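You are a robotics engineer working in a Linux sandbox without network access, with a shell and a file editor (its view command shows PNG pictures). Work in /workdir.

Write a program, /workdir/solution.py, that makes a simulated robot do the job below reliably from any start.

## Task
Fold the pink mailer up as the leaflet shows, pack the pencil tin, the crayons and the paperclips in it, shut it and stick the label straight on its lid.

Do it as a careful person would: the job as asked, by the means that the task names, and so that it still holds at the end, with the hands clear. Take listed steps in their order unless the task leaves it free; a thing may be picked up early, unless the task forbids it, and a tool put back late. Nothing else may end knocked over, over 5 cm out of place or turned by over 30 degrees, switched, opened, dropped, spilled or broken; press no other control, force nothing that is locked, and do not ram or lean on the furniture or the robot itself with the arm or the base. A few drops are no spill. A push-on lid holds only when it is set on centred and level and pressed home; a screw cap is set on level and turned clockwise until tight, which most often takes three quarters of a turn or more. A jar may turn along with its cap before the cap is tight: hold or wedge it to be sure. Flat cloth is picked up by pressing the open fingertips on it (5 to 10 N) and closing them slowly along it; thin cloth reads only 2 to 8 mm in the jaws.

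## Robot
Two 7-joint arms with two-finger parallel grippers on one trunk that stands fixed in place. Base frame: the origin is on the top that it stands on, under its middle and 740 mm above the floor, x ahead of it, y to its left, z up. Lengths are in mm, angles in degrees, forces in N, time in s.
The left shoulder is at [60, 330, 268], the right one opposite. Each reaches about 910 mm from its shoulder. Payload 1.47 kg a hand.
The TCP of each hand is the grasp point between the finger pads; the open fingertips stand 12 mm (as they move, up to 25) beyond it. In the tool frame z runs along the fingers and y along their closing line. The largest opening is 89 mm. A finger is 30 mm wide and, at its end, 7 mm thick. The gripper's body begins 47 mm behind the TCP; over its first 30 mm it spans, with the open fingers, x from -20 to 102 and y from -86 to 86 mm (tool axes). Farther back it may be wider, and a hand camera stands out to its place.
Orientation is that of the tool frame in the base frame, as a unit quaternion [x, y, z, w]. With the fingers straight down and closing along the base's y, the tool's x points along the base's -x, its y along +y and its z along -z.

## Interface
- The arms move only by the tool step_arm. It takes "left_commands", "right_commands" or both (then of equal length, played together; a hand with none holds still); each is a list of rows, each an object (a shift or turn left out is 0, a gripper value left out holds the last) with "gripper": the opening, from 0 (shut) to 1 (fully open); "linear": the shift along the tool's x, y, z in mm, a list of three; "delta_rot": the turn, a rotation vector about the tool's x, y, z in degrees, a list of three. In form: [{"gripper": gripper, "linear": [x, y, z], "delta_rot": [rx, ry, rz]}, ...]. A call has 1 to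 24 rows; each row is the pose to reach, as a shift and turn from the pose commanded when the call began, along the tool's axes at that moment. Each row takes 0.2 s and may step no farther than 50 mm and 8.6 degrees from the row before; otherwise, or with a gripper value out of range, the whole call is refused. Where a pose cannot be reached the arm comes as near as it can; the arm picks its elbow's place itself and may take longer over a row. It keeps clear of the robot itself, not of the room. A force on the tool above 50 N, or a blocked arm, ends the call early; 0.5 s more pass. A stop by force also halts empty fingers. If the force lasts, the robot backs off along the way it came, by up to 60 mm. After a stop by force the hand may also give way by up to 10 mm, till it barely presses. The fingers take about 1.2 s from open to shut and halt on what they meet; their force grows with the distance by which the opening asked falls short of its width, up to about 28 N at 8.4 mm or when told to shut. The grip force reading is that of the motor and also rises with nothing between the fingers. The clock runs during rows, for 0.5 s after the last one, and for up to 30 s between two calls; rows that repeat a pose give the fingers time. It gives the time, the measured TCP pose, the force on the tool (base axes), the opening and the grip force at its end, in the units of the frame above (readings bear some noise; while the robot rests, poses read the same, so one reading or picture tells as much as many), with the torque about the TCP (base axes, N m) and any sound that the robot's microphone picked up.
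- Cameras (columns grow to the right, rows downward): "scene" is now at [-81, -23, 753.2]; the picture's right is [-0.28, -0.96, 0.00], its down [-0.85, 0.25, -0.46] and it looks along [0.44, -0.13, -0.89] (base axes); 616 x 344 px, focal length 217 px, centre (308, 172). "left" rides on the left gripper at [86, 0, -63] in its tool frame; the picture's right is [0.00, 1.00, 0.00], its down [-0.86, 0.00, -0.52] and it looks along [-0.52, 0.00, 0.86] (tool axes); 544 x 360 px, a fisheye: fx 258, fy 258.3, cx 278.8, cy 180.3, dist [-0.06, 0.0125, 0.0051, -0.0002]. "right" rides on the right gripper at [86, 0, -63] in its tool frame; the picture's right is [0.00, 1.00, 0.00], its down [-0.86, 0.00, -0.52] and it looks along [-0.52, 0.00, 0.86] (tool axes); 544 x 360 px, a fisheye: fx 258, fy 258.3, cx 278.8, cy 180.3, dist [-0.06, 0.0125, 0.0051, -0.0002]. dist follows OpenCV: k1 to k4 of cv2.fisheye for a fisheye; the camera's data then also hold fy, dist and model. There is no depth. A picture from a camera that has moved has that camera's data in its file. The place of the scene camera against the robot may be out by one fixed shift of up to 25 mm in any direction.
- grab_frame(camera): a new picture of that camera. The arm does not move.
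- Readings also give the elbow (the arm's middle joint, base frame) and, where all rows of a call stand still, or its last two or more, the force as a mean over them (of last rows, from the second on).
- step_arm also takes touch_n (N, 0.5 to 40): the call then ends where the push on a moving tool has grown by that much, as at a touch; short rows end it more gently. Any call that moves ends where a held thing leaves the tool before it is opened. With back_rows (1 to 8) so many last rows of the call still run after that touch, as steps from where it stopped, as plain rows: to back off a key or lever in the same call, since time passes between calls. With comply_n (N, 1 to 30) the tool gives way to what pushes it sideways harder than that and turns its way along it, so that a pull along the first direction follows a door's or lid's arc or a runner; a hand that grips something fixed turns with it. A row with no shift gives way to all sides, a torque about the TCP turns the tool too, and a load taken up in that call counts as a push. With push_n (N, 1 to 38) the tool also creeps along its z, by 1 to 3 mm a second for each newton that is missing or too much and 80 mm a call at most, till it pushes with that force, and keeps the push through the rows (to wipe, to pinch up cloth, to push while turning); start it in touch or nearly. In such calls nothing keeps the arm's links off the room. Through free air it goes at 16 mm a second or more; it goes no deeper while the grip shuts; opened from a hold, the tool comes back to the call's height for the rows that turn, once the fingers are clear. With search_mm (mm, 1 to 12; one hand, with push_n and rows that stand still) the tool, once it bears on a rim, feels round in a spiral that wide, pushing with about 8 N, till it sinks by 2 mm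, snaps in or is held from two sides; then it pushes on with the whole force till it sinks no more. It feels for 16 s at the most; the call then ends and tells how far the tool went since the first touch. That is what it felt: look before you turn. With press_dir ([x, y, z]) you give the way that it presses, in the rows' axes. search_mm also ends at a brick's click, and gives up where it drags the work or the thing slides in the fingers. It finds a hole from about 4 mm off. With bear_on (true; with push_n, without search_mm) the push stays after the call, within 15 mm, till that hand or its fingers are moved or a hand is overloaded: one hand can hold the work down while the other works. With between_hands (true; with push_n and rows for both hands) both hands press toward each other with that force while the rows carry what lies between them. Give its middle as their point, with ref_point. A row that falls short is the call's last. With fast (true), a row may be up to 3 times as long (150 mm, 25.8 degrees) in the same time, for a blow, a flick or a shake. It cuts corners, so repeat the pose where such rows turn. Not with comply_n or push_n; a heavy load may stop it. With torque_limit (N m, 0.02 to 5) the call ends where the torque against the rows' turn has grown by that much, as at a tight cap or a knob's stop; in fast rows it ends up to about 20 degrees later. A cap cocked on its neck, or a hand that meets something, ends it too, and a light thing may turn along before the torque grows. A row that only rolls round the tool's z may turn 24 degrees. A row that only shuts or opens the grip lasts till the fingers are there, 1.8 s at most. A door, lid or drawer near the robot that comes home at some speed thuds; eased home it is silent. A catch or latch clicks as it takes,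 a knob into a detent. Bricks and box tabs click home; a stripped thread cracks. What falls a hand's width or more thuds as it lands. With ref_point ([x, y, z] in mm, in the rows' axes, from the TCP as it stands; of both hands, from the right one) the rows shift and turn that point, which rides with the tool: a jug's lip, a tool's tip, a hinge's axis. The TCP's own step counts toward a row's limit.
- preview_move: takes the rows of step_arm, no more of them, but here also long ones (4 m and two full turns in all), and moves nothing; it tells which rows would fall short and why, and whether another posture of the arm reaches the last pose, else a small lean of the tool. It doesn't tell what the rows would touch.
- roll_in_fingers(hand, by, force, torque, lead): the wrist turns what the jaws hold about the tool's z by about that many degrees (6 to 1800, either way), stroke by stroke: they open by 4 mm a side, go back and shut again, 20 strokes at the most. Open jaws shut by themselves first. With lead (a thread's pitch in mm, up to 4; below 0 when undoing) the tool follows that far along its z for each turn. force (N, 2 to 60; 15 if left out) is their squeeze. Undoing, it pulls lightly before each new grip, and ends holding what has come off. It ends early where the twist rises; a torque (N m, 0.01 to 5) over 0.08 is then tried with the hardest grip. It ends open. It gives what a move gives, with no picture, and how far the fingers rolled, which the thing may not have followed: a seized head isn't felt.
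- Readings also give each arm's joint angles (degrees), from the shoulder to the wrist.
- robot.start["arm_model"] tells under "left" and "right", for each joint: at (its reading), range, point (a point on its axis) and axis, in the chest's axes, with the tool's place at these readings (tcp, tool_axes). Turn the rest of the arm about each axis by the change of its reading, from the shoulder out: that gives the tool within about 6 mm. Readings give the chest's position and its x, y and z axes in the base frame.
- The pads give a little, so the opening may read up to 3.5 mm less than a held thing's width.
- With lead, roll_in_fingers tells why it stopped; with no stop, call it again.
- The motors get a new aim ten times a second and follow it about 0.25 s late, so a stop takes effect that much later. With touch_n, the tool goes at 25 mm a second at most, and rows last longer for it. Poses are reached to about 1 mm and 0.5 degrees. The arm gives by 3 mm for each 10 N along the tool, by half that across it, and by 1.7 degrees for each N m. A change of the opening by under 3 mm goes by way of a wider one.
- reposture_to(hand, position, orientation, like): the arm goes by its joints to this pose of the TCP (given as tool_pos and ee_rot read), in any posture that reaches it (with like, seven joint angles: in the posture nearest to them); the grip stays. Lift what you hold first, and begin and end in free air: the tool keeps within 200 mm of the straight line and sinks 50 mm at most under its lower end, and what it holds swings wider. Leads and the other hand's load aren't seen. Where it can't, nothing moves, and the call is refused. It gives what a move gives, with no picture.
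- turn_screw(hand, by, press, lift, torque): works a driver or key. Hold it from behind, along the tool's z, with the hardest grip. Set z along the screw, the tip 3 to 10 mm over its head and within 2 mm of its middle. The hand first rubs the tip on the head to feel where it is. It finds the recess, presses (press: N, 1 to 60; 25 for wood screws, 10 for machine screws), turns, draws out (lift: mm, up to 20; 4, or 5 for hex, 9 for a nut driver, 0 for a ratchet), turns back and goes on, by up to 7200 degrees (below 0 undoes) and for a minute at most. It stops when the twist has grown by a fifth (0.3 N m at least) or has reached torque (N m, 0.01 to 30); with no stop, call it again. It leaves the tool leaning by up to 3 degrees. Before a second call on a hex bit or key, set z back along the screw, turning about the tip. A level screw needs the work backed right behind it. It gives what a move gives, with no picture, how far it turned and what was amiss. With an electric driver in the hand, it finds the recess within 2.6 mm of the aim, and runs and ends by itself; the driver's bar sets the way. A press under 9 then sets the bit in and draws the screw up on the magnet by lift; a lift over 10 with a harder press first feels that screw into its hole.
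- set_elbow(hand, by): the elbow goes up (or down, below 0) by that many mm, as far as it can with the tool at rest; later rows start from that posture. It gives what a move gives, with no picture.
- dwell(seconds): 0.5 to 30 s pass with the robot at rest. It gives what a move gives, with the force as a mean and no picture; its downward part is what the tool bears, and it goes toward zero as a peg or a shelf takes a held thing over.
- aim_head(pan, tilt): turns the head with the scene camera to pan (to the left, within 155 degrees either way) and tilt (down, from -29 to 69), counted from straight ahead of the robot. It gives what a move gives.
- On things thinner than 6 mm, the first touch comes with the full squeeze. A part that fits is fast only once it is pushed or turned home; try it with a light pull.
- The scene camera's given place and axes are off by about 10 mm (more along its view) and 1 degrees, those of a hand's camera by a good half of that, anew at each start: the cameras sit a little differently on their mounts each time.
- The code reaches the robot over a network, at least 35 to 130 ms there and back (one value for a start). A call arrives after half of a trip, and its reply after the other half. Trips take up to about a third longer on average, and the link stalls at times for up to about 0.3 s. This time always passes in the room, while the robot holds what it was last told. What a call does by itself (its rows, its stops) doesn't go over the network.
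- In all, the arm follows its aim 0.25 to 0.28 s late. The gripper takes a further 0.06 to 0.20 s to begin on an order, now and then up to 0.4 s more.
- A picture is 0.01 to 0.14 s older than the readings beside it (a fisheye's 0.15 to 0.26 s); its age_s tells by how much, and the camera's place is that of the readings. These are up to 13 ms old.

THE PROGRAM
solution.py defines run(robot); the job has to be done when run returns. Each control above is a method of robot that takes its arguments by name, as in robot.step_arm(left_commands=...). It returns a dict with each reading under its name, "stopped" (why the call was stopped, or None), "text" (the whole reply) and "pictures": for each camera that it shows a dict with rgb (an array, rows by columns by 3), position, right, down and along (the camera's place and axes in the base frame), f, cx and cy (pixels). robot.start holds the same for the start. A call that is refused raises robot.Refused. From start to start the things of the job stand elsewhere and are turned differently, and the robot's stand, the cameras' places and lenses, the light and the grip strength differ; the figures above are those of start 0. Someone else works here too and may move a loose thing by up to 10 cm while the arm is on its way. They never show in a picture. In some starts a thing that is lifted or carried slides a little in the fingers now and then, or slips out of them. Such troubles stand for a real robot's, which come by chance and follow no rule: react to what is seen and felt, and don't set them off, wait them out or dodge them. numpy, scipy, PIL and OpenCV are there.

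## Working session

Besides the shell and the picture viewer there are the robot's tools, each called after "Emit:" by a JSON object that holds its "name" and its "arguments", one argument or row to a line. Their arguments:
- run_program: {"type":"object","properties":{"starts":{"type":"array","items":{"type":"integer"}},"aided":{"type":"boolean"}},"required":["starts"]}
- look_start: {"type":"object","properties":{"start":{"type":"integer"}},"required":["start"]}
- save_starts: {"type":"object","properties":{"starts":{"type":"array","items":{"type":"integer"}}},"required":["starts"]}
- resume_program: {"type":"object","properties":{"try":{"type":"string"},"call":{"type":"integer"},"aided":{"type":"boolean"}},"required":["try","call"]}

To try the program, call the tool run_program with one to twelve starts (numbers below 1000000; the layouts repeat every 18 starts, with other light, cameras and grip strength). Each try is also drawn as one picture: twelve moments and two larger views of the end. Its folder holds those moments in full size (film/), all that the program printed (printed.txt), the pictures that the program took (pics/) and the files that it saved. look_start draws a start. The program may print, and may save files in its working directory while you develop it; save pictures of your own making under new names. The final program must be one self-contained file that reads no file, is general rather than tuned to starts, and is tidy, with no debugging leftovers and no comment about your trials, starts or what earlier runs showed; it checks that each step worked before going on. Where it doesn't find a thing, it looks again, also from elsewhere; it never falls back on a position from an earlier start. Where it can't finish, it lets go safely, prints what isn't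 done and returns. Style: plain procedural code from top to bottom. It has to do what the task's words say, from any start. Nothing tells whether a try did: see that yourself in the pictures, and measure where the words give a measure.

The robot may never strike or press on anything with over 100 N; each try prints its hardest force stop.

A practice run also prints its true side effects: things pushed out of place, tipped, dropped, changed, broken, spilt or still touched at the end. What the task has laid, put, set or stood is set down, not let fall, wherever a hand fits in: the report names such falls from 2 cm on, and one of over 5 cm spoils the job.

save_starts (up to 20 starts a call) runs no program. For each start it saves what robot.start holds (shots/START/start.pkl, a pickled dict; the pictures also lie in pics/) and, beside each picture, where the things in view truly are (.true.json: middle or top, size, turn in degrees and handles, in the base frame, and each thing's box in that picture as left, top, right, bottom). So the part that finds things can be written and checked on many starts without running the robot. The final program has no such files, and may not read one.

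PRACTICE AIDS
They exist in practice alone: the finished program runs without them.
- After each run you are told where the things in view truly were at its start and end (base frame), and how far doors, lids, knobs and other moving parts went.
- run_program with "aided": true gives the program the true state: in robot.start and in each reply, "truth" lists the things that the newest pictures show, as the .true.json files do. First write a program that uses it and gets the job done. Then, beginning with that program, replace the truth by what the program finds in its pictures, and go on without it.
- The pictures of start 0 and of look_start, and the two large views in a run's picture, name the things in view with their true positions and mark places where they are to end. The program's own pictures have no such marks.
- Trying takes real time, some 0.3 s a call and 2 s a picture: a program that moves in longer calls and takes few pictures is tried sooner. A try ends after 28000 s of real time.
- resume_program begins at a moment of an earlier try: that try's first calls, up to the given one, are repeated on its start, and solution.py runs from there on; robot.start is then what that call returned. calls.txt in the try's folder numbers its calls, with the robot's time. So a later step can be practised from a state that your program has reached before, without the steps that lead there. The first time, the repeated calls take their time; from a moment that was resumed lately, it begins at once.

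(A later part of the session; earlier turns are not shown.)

View /workdir/pics/a.png

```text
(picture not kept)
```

```bash
cd /workdir && ls && cat b o && cat dev/core.py
```

```text
b
dev
o
pics
runs
shots
solution.py
start0
#!/bin/bash
cd /workdir; f=""; for x in "$@"; do f="$f dev/$x.py"; done; cat $f > solution.py; python -c "import ast;ast.parse(open('/workdir/solution.py').read())"; date +%H:%M:%S
#!/bin/bash
date +%H:%M; cd /workdir; d=$(ls -d runs/* | sort -V | tail -1); echo $d; cut -c1-${1:-260} $d/out.txt
"""Fold the pink mailer, pack it, shut it and label it.

Lengths are in mm, angles in degrees, forces in N. Poses are 4 x 4 matrices.
The mailer's own frame has its origin on the table under the middle of its floor,
u along its length, v toward its lid and z up.
"""
from types import SimpleNamespace

import cv2
import numpy as np
from scipy.optimize import least_squares
from scipy.spatial.transform import Rotation

HANDS = ('left', 'right')
OTHER = {'left': 'right', 'right': 'left'}
OPEN = 89.0
U, V, UP = np.eye(3)

st = SimpleNamespace()


class Failed(Exception):
    """A step did not work, and the job cannot go on."""


# ---------------------------------------------------------------- geometry

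def sin(degrees):
    return np.sin(np.radians(degrees))


def cos(degrees):
    return np.cos(np.radians(degrees))


def unit(vector):
    vector = np.asarray(vector, float)
    return vector / np.linalg.norm(vector)


def heading(vector):
    return np.degrees(np.arctan2(vector[1], vector[0]))


def wrap(angle, period=360):
    return (angle + period / 2) % period - period / 2


def pose(place=(0, 0, 0), axes=np.eye(3)):
    result = np.eye(4)
    result[:3, :3] = axes
    result[:3, 3] = place
    return result


def spin(vector):
    """Axes turned by a rotation vector."""
    return Rotation.from_rotvec(vector, degrees=True).as_matrix()


def spin_of(axes):
    return Rotation.from_matrix(axes).as_rotvec(degrees=True)


def turn_about(point, vector):
    axes = spin(vector)
    return pose(np.asarray(point, float) - axes @ point, axes)


def flat_pose(x, y, yaw, z=0.0):
    return pose((x, y, z), spin(UP * yaw))


def carry(frame, points):
    return np.asarray(points, float) @ frame[:3, :3].T + frame[:3, 3]


def tool_axes(along, camera):
    """Axes of a hand whose fingers point along one way, with its camera toward another."""
    z = unit(along)
    x = unit(camera - z * np.dot(camera, z))
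    return np.column_stack([x, np.cross(z, x), z])


def tip_reach(opening):
    """How far the fingertips stand beyond the TCP: the fingers swing on links 55 mm long."""
    return np.sqrt(55 ** 2 - (opening / 2 - 9) ** 2) - 30


def tips_at(point, axes, opening=0.0, finger=None):
    """The hand's pose and opening that put the middle of the fingertips at a point.

    With finger (a direction), the inner edge of the fingertip on that side goes there instead.
    """
    side = 0 if finger is None else np.sign(np.dot(finger, axes[:, 1]))
    return pose(point - axes @ [0, side * opening / 2, tip_reach(opening)], axes), opening


# ---------------------------------------------------------------- the arms' postures

def forward(hand, joints):
    """Tool places, tool axes, joint places and joint axes for an array of postures."""
    model = st.model[hand]
    axes = np.tile(np.eye(3), (len(joints), 1, 1))
    shift = np.tile(st.chest, (len(joints), 1))
    points, directions = [], []
    for i, (point, axis) in enumerate(zip(np.array(model['point']), map(unit, model['axis']))):
        points.append(axes @ point + shift)
        directions.append(axes @ axis)
        cross = np.cross(np.eye(3), axis)
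        angle = (joints[:, i] - model['at'][i])[:, None, None]
        axes = axes @ (np.eye(3) + sin(angle) * cross + (1 - cos(angle)) * (cross @ cross))
        shift = points[-1] - axes @ point
    return (axes @ model['tcp'] + shift, axes @ np.transpose(model['tool_axes']),
            np.stack(points, 1), np.stack(directions, 1))


def inverse(hand, target, seeds, rounds):
    """The postures near the seeds that reach a pose, and by how much each one misses it."""
    low, high = np.transpose(st.model[hand]['range'])
    joints = np.array(seeds, float)
    for _ in range(rounds):
        place, axes, points, directions = forward(hand, joints)
        twist = np.radians(spin_of(target[:3, :3] @ axes.transpose(0, 2, 1)))
        error = np.hstack([(target[:3, 3] - place) / 300, twist])
        rates = np.concatenate([np.cross(directions, place[:, None] - points) / 300, directions], 2)
        gram = rates.transpose(0, 2, 1) @ rates + 1e-3 * np.eye(6)
        step = np.degrees(rates @ np.linalg.solve(gram, error[..., None]))[..., 0]
        step /= np.maximum(1, abs(step).max(1, keepdims=True) / 20)
        joints = np.clip(joints + step, low + 3, high - 3)
    return joints, 300 * np.linalg.norm(error, axis=1)


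def arm_balls(hand, joints, opening):
    """Balls that fill an arm from its shoulder to its knuckles: middles for each posture, and radii."""
    place, axes, points, directions = forward(hand, joints)
    shoulder, upper, elbow, wrist, flange = (points[:, i] for i in (1, 2, 3, 4, 6))
    fore = directions[:, 4] * np.sign(np.sum(directions[:, 4] * (wrist - elbow), 1, keepdims=True))
    balls = [(shoulder + (upper - shoulder) * part, 65) for part in (0.35, 0.7)] + [(elbow, 70)]
    balls += [(wrist - fore * back, 50) for back in (240, 160, 80, 0)]
    balls += [(flange - axes[:, :, 2] * back, 48) for back in (95, 35)]
    knuckle = 34 + 0.36 * opening
    for spot, radius in (((0, 0, -120), 54), ((0, 18, -75), 38), ((0, -18, -75), 38), ((90, 0, -80), 25),
                         ((0, knuckle, -55), 20), ((0, -knuckle, -55), 20)):
        balls.append((place + axes @ spot, radius))
    return np.stack([ball[0] for ball in balls], 1), np.array([ball[1] for ball in balls])


def block_distance(points, block):
    """Distance of points from a block, given as its pose, half sizes and the radius that rounds it."""
    frame, half, radius = block
    beyond = abs((points - frame[:3, 3]) @ frame[:3, :3]) - half
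    return np.linalg.norm(np.maximum(beyond, 0), axis=-1) + np.minimum(beyond.max(-1), 0) - radius


def robot_blocks():
    """The fixed parts of the robot: the arms' columns, and the camera's mast with its foot and head."""
    blocks = [(pose(st.chest * [1, 1, 0.5] + st.model[hand]['point'][0]), (0, 0, 134), 70) for hand in HANDS]
    return blocks + [(pose((-25, 0, 400)), (0, 0, 400), 24), (pose((-10, 0, 40)), (0, 0, 55), 55),
                     (pose((-60, 0, 750)), (0, 0, 0), 90)]


def room_around(hand, joints, opening, blocks=(), load=0.0):
    """For each posture, the least room between the arm and the robot, the table and what stands on it.

    With load, a ball of that radius at the TCP has to keep clear too.
    """
    middles, radii = arm_balls(hand, joints, opening)
    if load:
        middles = np.concatenate([middles, forward(hand, joints)[0][:, None]], 1)
        radii = np.append(radii, load)
    other = OTHER[hand]
    other_middles, other_radii = arm_balls(other, posture(other)[None], width(other))
    gaps = np.linalg.norm(middles[:, :, None] - other_middles[0], axis=-1) - other_radii
    gaps = np.minimum(gaps.min(-1), middles[..., 2] + 20)
    for block in [*robot_blocks(), *st.furniture, *blocks]:
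        gaps[:, 2:] = np.minimum(gaps[:, 2:], block_distance(middles[:, 2:], block))
    return (gaps - radii).min(1)


def rate_postures(hand, path):
    """Postures for the first pose of a path, best first, each with the least margin that it keeps along the path."""
    first = path[0][0]
    model = st.model[hand]
    low, high = np.transpose(model['range'])
    swing = model['axis'][0][2] * heading(first[:3, 3] - 247 * first[:3, 2] - model['point'][0])
    joints = np.array([[swing - elbow, -10, elbow, 125, roll, bend, twist]
                       for elbow in (0, -35, 35, -70, 70)
                       for roll, bend in ((0, 60), (-80, 50), (80, 50), (-80, -40), (80, -40), (0, -30))
                       for twist in (-110, 0, 110)] + [posture(hand)])
    starts, margin = None, np.inf
    for target, opening in path:
        before = joints
        joints, miss = inverse(hand, target, joints, 30 if starts is None else 12)
        if starts is None:
            starts = before = joints
        margin = np.minimum.reduce([
            np.broadcast_to(margin, miss.shape), 60 - 30 * miss, 130 - abs(joints - before).max(1),
            2 * np.minimum(joints - low, high - joints).min(1) - 6, 2 * abs(joints[:, 5]) + 5,
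            room_around(hand, joints, opening) + 15])
    cost = (0.15 * abs(starts[:, 2]) + 0.2 * np.maximum(abs(starts[:, 1]) - 40, 0) + 6 * (starts[:, 5] < 0)
            + 0.04 * abs(starts - posture(hand)).max(1) - np.minimum(margin, 45))
    order = np.argsort(cost)
    return starts[order], margin[order]


# ---------------------------------------------------------------- moving

def note(reply):
    """Keep the readings of a reply. A stop sets both hands' aims back to where they are."""
    st.reading = reply
    if reply['stopped']:
        st.aim = {hand: tool_pose(hand) for hand in HANDS}
    return reply


def tool_pose(hand):
    return pose(st.reading[hand + '_tool_pos'], Rotation.from_quat(st.reading[hand + '_ee_rot']).as_matrix())


def posture(hand):
    return np.array(st.reading[hand + '_joint angles'])


def width(hand):
    return st.reading[hand + '_width']


def force(hand):
    return np.array(st.reading.get(hand + '_mean force', st.reading[hand + '_contact_force']))


def move(hand, path, step=40.0, rest=0, **options):
    """Take a hand along a path of (pose, opening) in steps of at most so many mm; tell whether it stopped early.

    The last pose is held for rest more rows, which gives a mean force.
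    """
    rows, last = [], st.aim[hand]
    for target, opening in path:
        shift = target[:3, 3] - last[:3, 3]
        twist = spin_of(last[:3, :3].T @ target[:3, :3])
        count = int(max(np.linalg.norm(shift) / step, np.linalg.norm(twist) / 8)) + 1
        rows += [(pose(last[:3, 3] + shift * part, last[:3, :3] @ spin(twist * part)), opening)
                 for part in np.arange(1, count + 1) / count]
        last = target
    rows += rows[-1:] * rest
    while rows:
        count = len(rows) if len(rows) <= 24 else min(24, len(rows) - rest - 1)
        origin = np.linalg.inv(st.aim[hand])
        commands = [{'linear': (origin @ target)[:3, 3].tolist(),
                     'delta_rot': spin_of((origin @ target)[:3, :3]).tolist(),
                     'gripper': float(np.clip(opening / OPEN, 0, 1))} for target, opening in rows[:count]]
        reply = note(st.robot.step_arm(**{hand + '_commands': commands}, **options))
        st.opening[hand] = rows[count - 1][1]
        if reply['stopped']:
            if 'held thing' not in reply['stopped']:
                return True
            gaps = [np.linalg.norm((target - st.aim[hand])[:3] * [50, 50, 50, 1]) for target, _ in rows[:count]]
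            count = int(np.argmin(gaps))
        elif any(key.startswith(hand + ' hand out of reach') for key in reply):
            st.aim[hand] = tool_pose(hand)
            return True
        else:
            st.aim[hand] = rows[count - 1][0]
        rows = rows[count:]
    return False


def settle(hand):
    """In free air, take the hand's measured pose for its aim if the two have come apart."""
    gap = np.linalg.inv(st.aim[hand]) @ tool_pose(hand)
    if np.linalg.norm(gap[:3, 3]) > 1 or np.linalg.norm(spin_of(gap[:3, :3])) > 0.5:
        st.aim[hand] = tool_pose(hand)


def shift(hand, by, opening=None, **options):
    opening = st.opening[hand] if opening is None else opening
    return move(hand, [(pose(by) @ st.aim[hand], opening)], **options)


def grip(hand, opening):
    shift(hand, (0, 0, 0), opening)
    return width(hand)


def reposture(hand, joints, target=None):
    """Go by the joints to a posture; tell whether the arm got there."""
    if target is None:
        place, axes = forward(hand, joints[None])[:2]
        target = pose(place[0], axes[0])
    try:
        reply = note(st.robot.reposture_to(
            hand=hand, position=target[:3, 3].tolist(), like=joints.tolist(),
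            orientation=Rotation.from_matrix(target[:3, :3]).as_quat().tolist()))
    except st.robot.Refused:
        return False
    if not reply['stopped']:
        st.aim[hand] = target
        settle(hand)
    return not reply['stopped']


def routes(hand, goal, load):
    """Ways from the arm's posture to another, as the postures passed on the way, the best one first."""
    now = posture(hand)

    def raised(joints, by):
        place, axes = forward(hand, joints[None])[:2]
        return inverse(hand, pose(place[0] + by * UP, axes[0]), joints[None], 12)[0][0]

    def upright(joints):
        return np.array([joints[0] + joints[2], -20, 0, 105, joints[4] / 2, 80, joints[6]])

    ways = [[]] + [[raised((now + goal) / 2, by)] for by in (80, 180)]
    ways += [[raised(now, up), raised(goal, down)] for up, down in ((100, 100), (60, 200), (200, 60), (220, 220))]
    ways += [[upright((now + goal) / 2)], [raised(now, 150), upright((now + goal) / 2), raised(goal, 150)]]
    costs = []
    for way in ways:
        stops = [now, *way, goal]
        track = np.vstack([np.linspace(a, b, 16) for a, b in zip(stops, stops[1:])])
        room = room_around(hand, track, width(hand), mailer_blocks(), load)
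        from_ends = [room[end] + 0.5 * abs(track - track[end]).max(1) for end in (0, -1)]
        lack = np.minimum(np.minimum(*from_ends), 35) - room
        costs.append(max(lack.max(), 5) + 2 * len(way))
    return [ways[i] for i in np.argsort(costs)]


def travel(hand, path, load=40.0):
    """Bring a hand through free air to the start of a path, in a posture that suits the whole path."""
    target, opening = path[0]
    postures, margins = rate_postures(hand, path)
    if margins[0] < -25:
        raise Failed(f'the {hand} hand cannot reach its work')
    if abs(opening - st.opening[hand]) > 1:
        grip(hand, opening)
    for attempt in range(6):
        way = routes(hand, postures[0], load)[attempt]
        if all(reposture(hand, joints) for joints in way) and reposture(hand, postures[0], target):
            return
    raise Failed(f'the {hand} arm found no way to its work')


def park(hand):
    """Bring a hand, shut, high in front of its own shoulder, where its camera sees that half of the table."""
    shoulder = st.model[hand]['point'][0]
    travel(hand, [(pose((shoulder[0] + 340, shoulder[1] * 1.1, 340), tool_axes(-UP, U)), 0)])
```

```bash
cd /workdir && cat dev/job.py && cat dev/dbg.py && cat dev/x2.py
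```

```text
# ---------------------------------------------------------------- folding

def mailer_blocks():
    return [(st.mailer @ pose(middle), half, 0) for middle, half in st.bulk]


def on_mailer(*path):
    return [(st.mailer @ target, opening) for target, opening in path]


def above(waypoint, height):
    return pose(height * UP) @ waypoint[0], waypoint[1]


def hand_on(side):
    """The hand that works at the mailer's +u end (side 1) or its -u end (side -1)."""
    return 'left' if side * st.mailer[1, 0] > 0 else 'right'


def fingertips(hand):
    return carry(tool_pose(hand), (0, 0, tip_reach(width(hand))))


def hold_down(hand, spot, axes, newtons):
    """Press on the mailer with shut fingers, and keep pressing."""
    corner = 15 * abs(axes[2, 0]) + 7 * abs(axes[2, 1])
    down, = on_mailer(tips_at(spot + corner * UP, axes))
    travel(hand, [above(down, 130), down])
    move(hand, [above(down, 8)])
    if not move(hand, [above(down, -6)], step=3, touch_n=3):
        raise Failed('the fingers did not meet the mailer')
    shift(hand, (0, 0, 0), rest=7, push_n=newtons, bear_on=True, comply_n=2, press_dir=(-axes[2]).tolist())


def let_up(hand, height=130):
    shift(hand, 25 * UP, step=12)
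    settle(hand)
    shift(hand, (height - 25) * UP)


def at_edge(flap, angle, lean, depth=0.0, bite=0.0):
    """The open hand with the inside of one finger against the free edge of a flap that stands at an angle.

    The finger leans outward, reaches past the edge by depth and aims into it by bite.
    """
    along = np.cross(flap.out, UP)
    tilt = spin(-along * (angle + lean))
    axes = tilt @ tool_axes(-UP, along * np.sign(along @ flap.camera))
    target, opening = tips_at(flap.edge - bite * flap.out + depth * axes[:, 2], axes, OPEN, tilt @ flap.out)
    return st.mailer @ turn_about(flap.hinge, flap.axis * angle) @ target, opening


def make_flap(hinge, edge, out, camera):
    return SimpleNamespace(hinge=np.array([*hinge, 1.5]), axis=np.cross(unit([*hinge, 0]), UP),
                           edge=np.array([*edge, 0.7]), out=unit([*out, 0]), camera=camera)


def prise_up(hand, flap, bite, angle):
    """Lift a flat flap by the friction of one fingertip on its edge, far enough for its crease to take a set."""
    start = at_edge(flap, 0, 3, bite=-8)
    travel(hand, [above(start, 110), start, at_edge(flap, angle, 3), at_edge(flap, 90, 0)])
    move(hand, [above(start, 4)], rest=1)
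    sag = (st.aim[hand] - tool_pose(hand))[2, 3]
    move(hand, [above(start, sag)], rest=2); D(f'low sag {sag:.1f} {(start[0]-tool_pose(hand))[2,3]:.1f}')
    if not move(hand, [above(at_edge(flap, 0, 3, bite=10), sag)], step=3, touch_n=2.5):
        raise Failed('no edge')
    found = (at_edge(flap, 0, 3)[0] - tool_pose(hand))[:3, 3] @ st.mailer[:3, :3] @ flap.out
    D(f'edge {found:.1f}')
    arc = [(0, bite / 3), (0, bite * 2 / 3)] + [(a, bite) for a in np.linspace(0, angle, 7)]
    move(hand, [above(at_edge(flap, a, 3, bite=found + b), sag) for a, b in arc], step=30, rest=8)
    D('prised')
    arc = [(angle * part, bite) for part in (0.85, 0.7, 0.55)] + [(angle * 0.5, -8)]
    move(hand, [at_edge(flap, a, 3, bite=found + b) for a, b in arc], step=30, rest=2); D('free')


def behind(flap, angle, lean, depth):
    """The open hand with one fingertip behind a flap's free edge; the hand stays upright once the flap has passed it."""
    if angle <= 90:
        return at_edge(flap, angle, min(lean, 90 - angle), depth, np.interp(angle + lean, (40, 70), (4, 0)))
    target, opening = at_edge(flap, angle, 0, bite=depth)
    return target, opening


def sweep_up(hand, flap, start, end, lean, depth):
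    away = st.mailer[:3, :3] @ flap.out
    clear = pose(14 * away) @ behind(flap, start, lean, depth)[0], OPEN
    move(hand, [above(clear, 25), clear], rest=2); D('behind')
    slow(hand, [behind(flap, angle, lean, depth) for angle in np.linspace(start, end, 12)], 'sweep', 4, step=25)


def front_wall_grip(u, angle, opening, lean=0):
    target, opening = tips_at((u, -64, 50), tool_axes(-UP * cos(lean) - np.sign(u) * U * sin(lean), np.sign(u) * U), 3)[0], opening
    return st.mailer @ turn_about((0, -64, 1.5), U * (90 - angle)) @ target, opening


# ================================================================ DEV ONLY
import pickle, builtins, time as _time, traceback
LOG=[]; TR={}
def P(*a):
    with open('out.txt','a') as f: builtins.print(*a,file=f)
class Spy:
    def __init__(s,r):
        s.r=r; s.start=dict(r.start); s.Refused=r.Refused; s.n=0; s.t=r.start.get('time',0)
        s.start.setdefault('arm_model',MODEL); s.seen(s.start)
    def seen(s,r):
        s.t=r.get('time',s.t)
        for t in r.get('truth',[]): TR[t['name'].replace('pink mailer ','')]=dict(t,t=s.t)
    def __getattr__(s,name):
        def f(**kw):
            try: r=getattr(s.r,name)(**kw)
            except s.r.Refused as e:
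                s.n+=1; P(f'  #{s.n} REFUSED',name,str(e)[:150],np.round(kw.get('position',0)),np.round(kw.get('like',0))); raise
            s.n+=1; s.seen(r)
            LOG.append((s.n,name,kw,{k:v for k,v in r.items() if k not in('pictures','text')}))
            ex={k:v for k,v in r.items() if not k.startswith(('left_','right_','chest','head','left joints','right joints','stopped','stops so')) and k not in('text','time','truth','pictures','taken')}
            if ex: P(f'  #{s.n} EXTRA',str(ex)[:250])
            if r.get('stopped') and 'as was asked' not in r['stopped']: P(f'  #{s.n} STOP',r['stopped'][:130])
            if name=='reposture_to':
                d=np.array(r[kw['hand']+'_joint angles'])-kw['like']
                if abs(d).max()>15: P(f'  #{s.n} posture',kw['hand'],np.round(kw['like']),'got',r[kw['hand']+'_joint angles'])
            return r
        return f
def snap(c,name):
    r=st.robot.grab_frame(camera=c); p=r['pictures'][c]
    pickle.dump((p,{k:v for k,v in st.reading.items() if k not in('pictures','text')},dict(TR)),open(name+'.pkl','wb')); cv2.imwrite(name+'.png',p['rgb'][:,:,::-1])
    return p
def dev_init(robot):
    robot=Spy(robot)
    st.robot=robot; st.model=robot.start['arm_model']; st.reading=robot.start
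    if 'left_tool_pos' not in robot.start: st.reading=robot.dwell(seconds=0.5)
    st.chest=np.array(st.reading['chest position']); st.furniture=[]
    st.aim={h:tool_pose(h) for h in HANDS}; st.opening={h:(OPEN if width(h)>87 else width(h)) for h in HANDS}
def run(robot):
    t0=_time.time(); dev_init(robot)
    try: main()
    except Exception: P(traceback.format_exc()[-900:])
    P('end',st.reading['time'],'real',round(_time.time()-t0),'cpu',round(_time.process_time()))
    pickle.dump(LOG,open('log.pkl','wb'))
MODEL= {'left': {'at': [41.91, 4.95, 7.93, 95.48, -0.69, 79.62, -130.06], 'range': [[-175.0, 175.0], [-116.0, 118.0], [-175.0, 175.0], [-3.0, 181.0], [-175.0, 175.0], [-95.0, 178.0], [-175.0, 175.0]], 'point': [[60.0, 330.0, 0.0], [60.0, 330.0, 0.0], [78.8, 313.1, 291.9], [112.5, 273.1, 287.5], [339.1, 5.2, 302.0], [339.1, 5.2, 302.0], [388.0, -53.0, 205.0]], 'axis': [[0.0, 0.0, -1.0], [0.668, 0.7442, 0.0], [-0.0642, 0.0576, -0.9963], [0.7639, 0.6452, -0.0119], [-0.6331, 0.7528, 0.1802], [0.7654, 0.6436, 0.0], [0.0, 0.0, 1.0]], 'slides': [False, False, False, False, False, False, False], 'tcp': [388.0, -53.0, 55.2], 'tool_axes': [[-1.0, 0.0, 0.0], [0.0, 1.0, 0.0], [0.0, 0.0, -1.0]]}, 'right': {'at': [-89.46, -14.88, 0.58, 124.01, 0.15, 70.87, 91.05], 'range': [[-175.0, 175.0], [-116.0, 118.0], [-175.0, 175.0], [-3.0, 181.0], [-175.0, 175.0], [-95.0, 178.0], [-175.0, 175.0]], 'point': [[60.0, -330.0, 0.0], [60.0, -330.0, 0.0], [59.3, -254.8, 283.2], [60.3, -305.5, 296.7], [66.9, -654.4, 257.6], [66.9, -654.4, 257.6], [68.3, -730.4, 160.6]], 'axis': [[0.0, 0.0, 1.0], [1.0, 0.0095, 0.0], [-0.0024, 0.2567, 0.9665], [0.9998, 0.0193, -0.0026], [0.0173, -0.9446, -0.3278], [0.9998, 0.0184, 0.0], [0.0, 0.0, -1.0]], 'slides': [False, False, False, False, False, False, False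], 'tcp': [68.3, -730.4, 10.8], 'tool_axes': [[-1.0, 0.0, 0.0], [0.0, 1.0, 0.0], [0.0, 0.0, -1.0]]}}
FLAT={'pink mailer':(0,0),'front wall':(0,-64),'back wall':(0,64),'right outer wall':(108,0),'left outer wall':(-108,0)}
def true_frame():
    now=st.robot.t; A=[];B=[];w=0
    for n,uv in FLAT.items():
        if n in TR and TR[n]['t']==now:
            A.append(complex(*uv)); B.append(complex(*TR[n].get('pivot',TR[n]['centre'])[:2]))
            if 'axis' in TR[n]: w+=4000*complex(*TR[n]['axis'][:2])/(complex(*uv)/abs(complex(*uv))*-1j)
    if not A: return None
    A=np.array(A);B=np.array(B); w+=np.sum((B-B.mean())*np.conj(A-A.mean()))
    if TR['pink mailer']['t']==now: w+=3000*np.exp(1j*np.radians(TR['pink mailer']['yaw']))
    w/=abs(w); c=B.mean()-w*A.mean()
    return flat_pose(c.real,c.imag,np.degrees(np.angle(w)))
SH={'front wall':'F','back wall':'B','lid':'L','tuck flap':'T'}
for _s in('left','right'):
    for _n,_k in (('front ear','fe'),('back ear','be'),('outer wall','o'),('wall top','t'),('inner wall','i'),('lid wing','w')): SH[_s+' '+_n]=('+' if _s=='right' else '-')+_k
def D(tag):
    now=st.robot.t; T=true_frame(); B=getattr(st,'mailer',np.eye(4)); s=''
    if T is not None: E=np.linalg.inv(B)@T; s=f"d({E[0,3]:.1f},{E[1,3]:.1f},{heading(E[:,0]):.1f})"
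    m=TR.get('pink mailer')
    if m and m['t']==now and (m['tilt'] or m['centre'][2]>2): s+=f" z{m['centre'][2]:.0f} tilt{m['tilt']}"
    a=' '.join(f"{k}{TR[n]['now']:.0f}{'' if TR[n]['t']==now else '?'}" for n,k in SH.items() if n in TR and abs(TR[n]['now'])>1)
    f=' '.join(h[0].upper()+str((B[:3,:3].T@force(h)).round(1).tolist()).replace(' ','')+f'w{width(h):.0f}' for h in HANDS)
    P(f"#{st.robot.n} {now:.0f}s {tag} {s} {a} {f}")
def slow(hand,path,tag,every=1,**kw):
    for i in range(0,len(path),every):
        r=move(hand,path[i:i+every],rest=2,**kw); D(f'{tag}{i}')
    return r
def locate():
    st.robot.grab_frame(camera='scene'); st.mailer=true_frame()
def wait(t): note(st.robot.dwell(seconds=t))
def main():
    st.bulk=[]
    for h in sorted(HANDS,key=lambda h:-abs(tool_pose(h)[1,3])): park(h)
    note(st.robot.aim_head(pan=0,tilt=65)); locate()
    s=1 if st.mailer[1,3]*st.mailer[1,0]>0 else -1
    w,h=hand_on(s),hand_on(-s)
    hold_down(h,np.array([s*15,48,3]),tool_axes(-UP*cos(30)+s*U*sin(30)-V*0.1,-s*U),22); D('hold')
    fl=make_flap((0,-64),(s*30,-139),(0,-1),s*U)
    prise_up(w,fl,9,47)
    fl=make_flap((0,-64),(s*85,-139),(0,-1),s*U)
    sweep_up(w,fl,20,145,28,18); wait(4); D('held')
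    move(w,[behind(fl,a,28,18) for a in (130,110,90,75)],rest=2); D('rest')
    move(w,[front_wall_grip(s*85,86,OPEN)]); grip(w,0); D('pinch')
    let_up(h); park(h); locate()
    goal=flat_pose(340,-110,90); rel=np.linalg.inv(st.mailer)@st.aim[w]
    move(w,[(goal@rel,0)],step=15); st.mailer=goal; D('slid')
    grip(w,50); shift(w,100*UP); locate(); D('left')
    s=-s; w,h=hand_on(s),hand_on(-s)
    st.bulk=[((0,-75,40),(165,15,40))]
    hold_down(h,np.array([-s*40,0,3]),tool_axes(-UP+s*U*0.4,-s*U),22); D('hold')
    fl=make_flap((0,64),(s*128,252.2),(s*0.33,0.94),s*U)
    snap(h,'h')
    prise_up(w,fl,5,48)
    snap('scene','a')
    sweep_up(w,fl,20,92,5,22)
    snap('scene','b')
    move(w,[behind(fl,a,5,22) for a in (80,70,60,50,42)],rest=2); D('back')
    let_up(h); locate()
    hold_down(h,np.array([-s*205,-30,3]),tool_axes(-UP*cos(30)+s*U*sin(30),-V),25); D('hold2')
    slow(w,[behind(fl,a,5,22) for a in np.linspace(50,150,12)],'over',3); wait(4); D('held')
    snap('scene','c')
    move(w,[behind(fl,a,5,22) for a in np.linspace(140,78,7)],rest=2); D('rest')
```

View /workdir/start0/pics/000_scene.png

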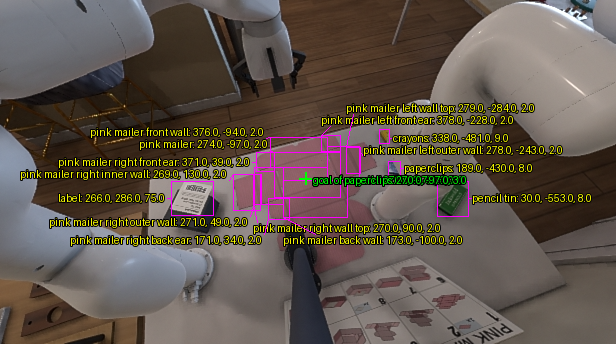

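```bash
cd /workdir && ls runs | tail -30 && ls pics dev shots | head -100 && ./o
```

```text
003_start15
004_start15
005_start0
006_start0
007_start0
008_start0
009_start0
010_start0
011_start0
012_start0
013_start0
014_start0
014_start1
014_start10
014_start11
014_start2
014_start3
014_start4
014_start5
014_start6
014_start7
014_start8
014_start9
015_start0
016_start0
017_start0
018_start0
019_start0
020_start0
021_start0
dev:
cam.py
core.py
dbg.py
e1.py
e2.py
e3.py
e4.py
e5.py
fake.py
job.py
lib0.py
mont.py
t1.py
t2.py
x1.py
x2.py
x3.py
x4.py

pics:
a.png
all0.png
all1.png
b.png

shots:
0
1
10
100
1000
1001
1002
11
12
13
14
15
16
17
18
19
2
20
21
22
28
3
33
36
4
5
5003
51
6
7
70004
8
9
900005
900006
900007
900008
900009
14:48
runs/021_start0
#1 81s b 2 d(0.0,0.0,-0.0) F61 L[-0.0,-0.1,0.0]w88 R[0.5,1.5,21.2]w0
[126.3 250.6   0.7   1. ] [ 96.9 166.7   5.3   1. ]
#2 83s b 4 d(0.0,0.0,-0.0) F61 L[-0.2,-0.1,0.0]w88 R[0.6,1.4,21.4]w0
[126.6 248.5   0.9   1. ] [ 97.1 164.6   5.5   1. ]
#3 84s b 6 d(0.0,0.0,-0.0) F61 L[0.2,2.2,-0.0]w89 R[0.6,1.6,21.8]w0
[125.8 246.7   0.4   1. ] [ 96.2 162.9   4.8   1. ]
#4 86s b 8 d(0.0,0.0,-0.0) F61 L[1.4,4.7,1.2]w89 R[0.5,1.3,21.3]w0
[125.8 246.4   0.4   1. ] [ 96.  162.6   4.4   1. ]
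#5 88s b 10 d(-0.7,-1.2,-0.3) F61 L[3.1,6.7,0.6]w89 R[-0.6,1.0,21.7]w0
[126.4 244.7   0.6   1. ] [ 96.4 161.    4.4   1. ]
#6 89s b 12 d(-1.0,-2.1,-0.7) F61 L[4.4,8.0,1.8]w89 R[-1.4,-0.3,21.0]w0
[126.4 244.2   0.5   1. ] [ 96.2 160.6   4.3   1. ]
#7 90s a 1 d(-1.0,-2.1,-0.7) F61 L[4.1,7.9,-0.5]w89 R[-1.9,-0.7,20.7]w0
[ 1.3 -3.2  1.6]
#8 91s a 2 d(-1.0,-2.1,-0.7) F61 L[3.7,7.0,-0.5]w89 R[-2.1,-1.0,20.7]w0
[ 1.4 -3.2  1.9]
#9 93s a 4 d(-1.0,-2.1,-0.7) F61 B2 L2 L[3.9,6.2,-0.1]w89 R[-1.7,-0.9,20.3]w0
[ 1.5 -3.1  2.1]
#10 94s a 7 d(-1.0,-2.1,-0.7) F61 B4 L3 T-2 L[3.5,6.3,-1.6]w89 R[-1.9,0.1,22.5]w0
[ 1.5 -3.3  2.4]
#11 95s a 10 d(-1.0,-2.4,-0.7) F61 B6 L3 T-8 +w10 L[3.2,7.3,-2.0]w89 R[-1.5,-0.6,20.9]w0
[ 1.2 -3.   2.6]
#12 96s a 15 d(-1.0,-2.9,-0.8) F61 L[0.0,-0.1,0.1]w88 R[-1.8,-0.8,20.5]w0
[-1.1  0.2 -0.2]
#13 98s a 20 d(-1.0,-2.9,-0.8) F61 L[0.1,-0.2,0.3]w88 R[-1.7,-1.1,20.8]w0
[-0.8  0.1 -0. ]
#14 99s a 30 d(-1.0,-2.9,-0.8) F61 L[0.2,0.0,0.0]w88 R[-2.0,-0.3,22.2]w0
[-0.6 -0.4  0.4]
#15 101s a 40 d(-1.0,-2.9,-0.8) F61 L[0.3,-0.3,0.1]w88 R[-1.4,-0.6,21.0]w0
[-0.5  0.   0.3]
#16 102s a 48 d(-1.0,-2.9,-0.8) F61 L[0.2,-0.1,0.4]w88 R[-1.5,-0.4,21.2]w0
[-0.9  0.5 -0. ]
end 102.1 real 24 cpu 0
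```

```bash
cd /workdir && cat dev/x3.py dev/x4.py dev/fake.py dev/t1.py dev/cam.py dev/mont.py; ls runs runs/020_start0 runs/019_start0 runs/004_start15 runs/001*
```

```text
def main():
    st.bulk=[]; st.mailer=true_frame(); s=1; w='left'
    fl=make_flap((0,64),(s*128,252.2),(s*0.33,0.94),s*U)
    for b in (2,4,6,8,10,12):
        move(w,[at_edge(fl,0,3,bite=b)],step=5,rest=4); D(f'b {b}'); P((np.linalg.inv(st.mailer)@tool_pose(w)@[0,-44.5,12,1]).round(1),(np.linalg.inv(st.mailer)@tool_pose(w)@[0,44.5,12,1]).round(1))
    for a in (1,2,4,7,10,15,20,30,40,48):
        move(w,[at_edge(fl,a,3,bite=12)],step=15,rest=2); D(f'a {a}'); P((np.linalg.inv(st.aim[w])@tool_pose(w))[:3,3].round(1))
def main():
    st.bulk=[]; st.mailer=true_frame(); s=-1; w='right'
    shift(w,70*UP); grip(w,0)
    def at(a,r=55):
        lean=np.clip(115-a,0,25); ax=tool_axes(-UP*cos(lean)+V*sin(lean),s*U)
        p=np.array([s*80,-64-r*cos(a)-1.5*sin(a),1.5+r*sin(a)-1.5*cos(a)])
        return on_mailer(tips_at(p+7*(V*cos(lean)+UP*sin(lean)),ax))[0]
    move(w,[above(at(35,75),70),at(35,75),at(55)]); D('ready')
    cur=55
    for a,hold,wait in ((130,0,0),(130,10,10),(145,0,0),(145,5,0),(145,20,25),(160,0,0),(174,0,0)):
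        move(w,[at(b) for b in np.linspace(cur,a,8)],step=25,rest=2); D(f'a {a}')
        if hold: note(st.robot.dwell(seconds=hold)); D(f' held {hold}')
        move(w,[at(b) for b in np.linspace(a,cur,8)],step=25,rest=2); D(' free')
        if wait: note(st.robot.dwell(seconds=wait)); D(f' waited {wait}')
import sys,pickle,numpy as np,os
sys.path.insert(0,'/workdir'); os.makedirs('/tmp/fk',exist_ok=True); os.chdir('/tmp/fk')
import solution as S, json, glob
from scipy.spatial.transform import Rotation
def truth(s):
    T={}
    for f in glob.glob(f'/workdir/shots/{s}/pics/*.true.json'):
        for t in json.load(open(f))['things']: T[t['name']]=t
    return list(T.values())
class Fake:
    class Refused(Exception): pass
    def __init__(s,n):
        s.start=pickle.load(open(f'/workdir/shots/{n}/start.pkl','rb')); s.start['truth']=truth(n); s.r={k:v for k,v in s.start.items() if k not in('pictures','arm_model')}
    def put(s,h,T,q):
        q,miss=S.inverse(h,T,np.array([q]),10)
        s.r=dict(s.r); s.r[h+'_tool_pos']=T[:3,3].tolist(); s.r[h+'_ee_rot']=Rotation.from_matrix(T[:3,:3]).as_quat().tolist(); s.r[h+'_joint angles']=q[0].round(1).tolist()
    def reposture_to(s,hand,position,orientation,like):
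        s.put(hand,S.pose(position,Rotation.from_quat(orientation).as_matrix()),like); s.r['time']+=2; print('rep',hand,np.round(position),np.round(like)); return s.r
    def step_arm(s,**kw):
        for h in S.HANDS:
            if h+'_commands' in kw:
                T0=S.pose(s.r[h+'_tool_pos'],Rotation.from_quat(s.r[h+'_ee_rot']).as_matrix())
                for c in kw[h+'_commands']:
                    s.put(h,T0@S.pose(c['linear'],S.spin(c['delta_rot'])),s.r[h+'_joint angles']); s.r[h+'_width']=c['gripper']*89; s.r['time']+=.2
        return s.r
    def dwell(s,**k): return s.r
    def aim_head(s,**k): return s.r
    def grab_frame(s,camera): return {'pictures':{camera:s.start['pictures'][camera]}}
if __name__=='__main__':
    for n in sys.argv[1:]:
        open('out.txt','w'); S.run(Fake(int(n))); print(open('out.txt').read())
from fake import *
from solution import *
f=Fake(0); dev_init(f); st.bulk=[]; st.mailer=np.eye(4)
import io,contextlib
with contextlib.redirect_stdout(io.StringIO()): park('right'); park('left')
s=1
fl=make_flap((0,64),(s*128,252.2),(s*0.33,0.94),s*U)
sf=make_flap((s*108,0),(s*265,0),(s,0),-V)
for name,f in (('back',lambda:[above(at_edge(fl,0,3),110),at_edge(fl,0,3),at_edge(fl,45,3),at_edge(fl,20,12,22),at_edge(fl,60,12,22),at_edge(fl,100,-10,22),at_edge(fl,145,-10,22)]),
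   ('side',lambda:[above(at_edge(sf,0,3),110),at_edge(sf,0,3),at_edge(sf,45,3),at_edge(sf,20,20,22),at_edge(sf,60,20,22),at_edge(sf,90,0,22)])):
  print(name)
  for x in (280,310,340,370):
    row=[]
    for y in (-200,-150,-100,-50,0,50,100):
        st.mailer=flat_pose(x,y,90); q,m=rate_postures('left',f()); row.append(f'{m[0]:5.0f}(J3 {q[0][2]:3.0f} J6 {q[0][5]:3.0f})')
    print(x,*row)
import numpy as np,cv2,pickle
def project(p,X):
    X=np.asarray(X,float); d=X-p['position']; x=d@p['right']; y=d@p['down']; z=d@p['along']
    if 'dist' in p:
        r=np.hypot(x,y)+1e-9; t=np.arctan2(r,z); k=p['dist']; td=t*(1+k[0]*t**2+k[1]*t**4+k[2]*t**6+k[3]*t**8)
        return np.stack([p['f']*td*x/r+p['cx'],p['fy']*td*y/r+p['cy']],-1)
    z=np.maximum(z,1e-3)
    return np.stack([p['f']*x/z+p['cx'],p['f']*y/z+p['cy']],-1)
def rect(p,o,ex,ey,xr,yr,s,grid=0):
    xs=np.arange(xr[0],xr[1],1/s); ys=np.arange(yr[0],yr[1],1/s)
    X=np.array(o,float)+xs[None,:,None]*np.array(ex,float)+ys[:,None,None]*np.array(ey,float)
    uv=project(p,X).astype(np.float32); im=cv2.remap(np.ascontiguousarray(p['rgb'][:,:,::-1]),uv[...,0],uv[...,1],cv2.INTER_CUBIC)
    if grid:
        im=np.clip(255*(im/255.)**0.7*1.1,0,255).astype(np.uint8); ov=im.copy()
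        for x in range(int(np.ceil(xr[0]/grid))*grid,xr[1],grid):
            c=int((x-xr[0])*s); cv2.line(ov,(c,0),(c,9999),(255,255,0),1); cv2.putText(im,str(x),(c+1,10),0,0.35,(0,255,255)); cv2.putText(ov,str(x),(c+1,10),0,0.35,(0,255,255))
        for y in range(int(np.ceil(yr[0]/grid))*grid,yr[1],grid):
            c=int((y-yr[0])*s); cv2.line(ov,(0,c),(9999,c),(255,255,0),1); cv2.putText(im,str(y),(0,c-1),0,0.35,(0,255,255)); cv2.putText(ov,str(y),(0,c-1),0,0.35,(0,255,255))
        im=cv2.addWeighted(im,0.75,ov,0.25,0)
    return im
import sys,cv2,numpy as np
# mont.py cols scale files...
cols=int(sys.argv[1]); sc=float(sys.argv[2]); ims=[]
for f in sys.argv[3:]:
    im=cv2.imread(f); im=cv2.resize(im,None,fx=sc,fy=sc,interpolation=cv2.INTER_AREA if sc<1 else cv2.INTER_CUBIC)
    cv2.putText(im,f[-34:-4],(3,12),0,0.4,(0,255,255),1); ims.append(im)
H=max(i.shape[0] for i in ims); W=max(i.shape[1] for i in ims)
out=np.zeros((H*((len(ims)+cols-1)//cols),W*cols,3),np.uint8)
for k,i in enumerate(ims): out[k//cols*H:k//cols*H+i.shape[0],k%cols*W:k%cols*W+i.shape[1]]=i
cv2.imwrite('/workdir/pics/a.png',out)
runs:
003_start15
004_start15
005_start0
006_start0
007_start0
008_start0
009_start0
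010_start0
011_start0
012_start0
013_start0
014_start0
014_start1
014_start10
014_start11
014_start2
014_start3
014_start4
014_start5
014_start6
014_start7
014_start8
014_start9
015_start0
016_start0
017_start0
018_start0
019_start0
020_start0
021_start0

runs/004_start15:
calls.txt
film
film.png
pics
printed.txt
solution.py

runs/019_start0:
calls.txt
film
film.png
log.pkl
out.txt
printed.txt
solution.py

runs/020_start0:
a.pkl
a.png
b.pkl
b.png
c.pkl
c.png
calls.txt
film
film.png
h.pkl
h.png
log.pkl
out.txt
pics
printed.txt
solution.pyls: cannot access 'runs/001*': No such file or directory
```

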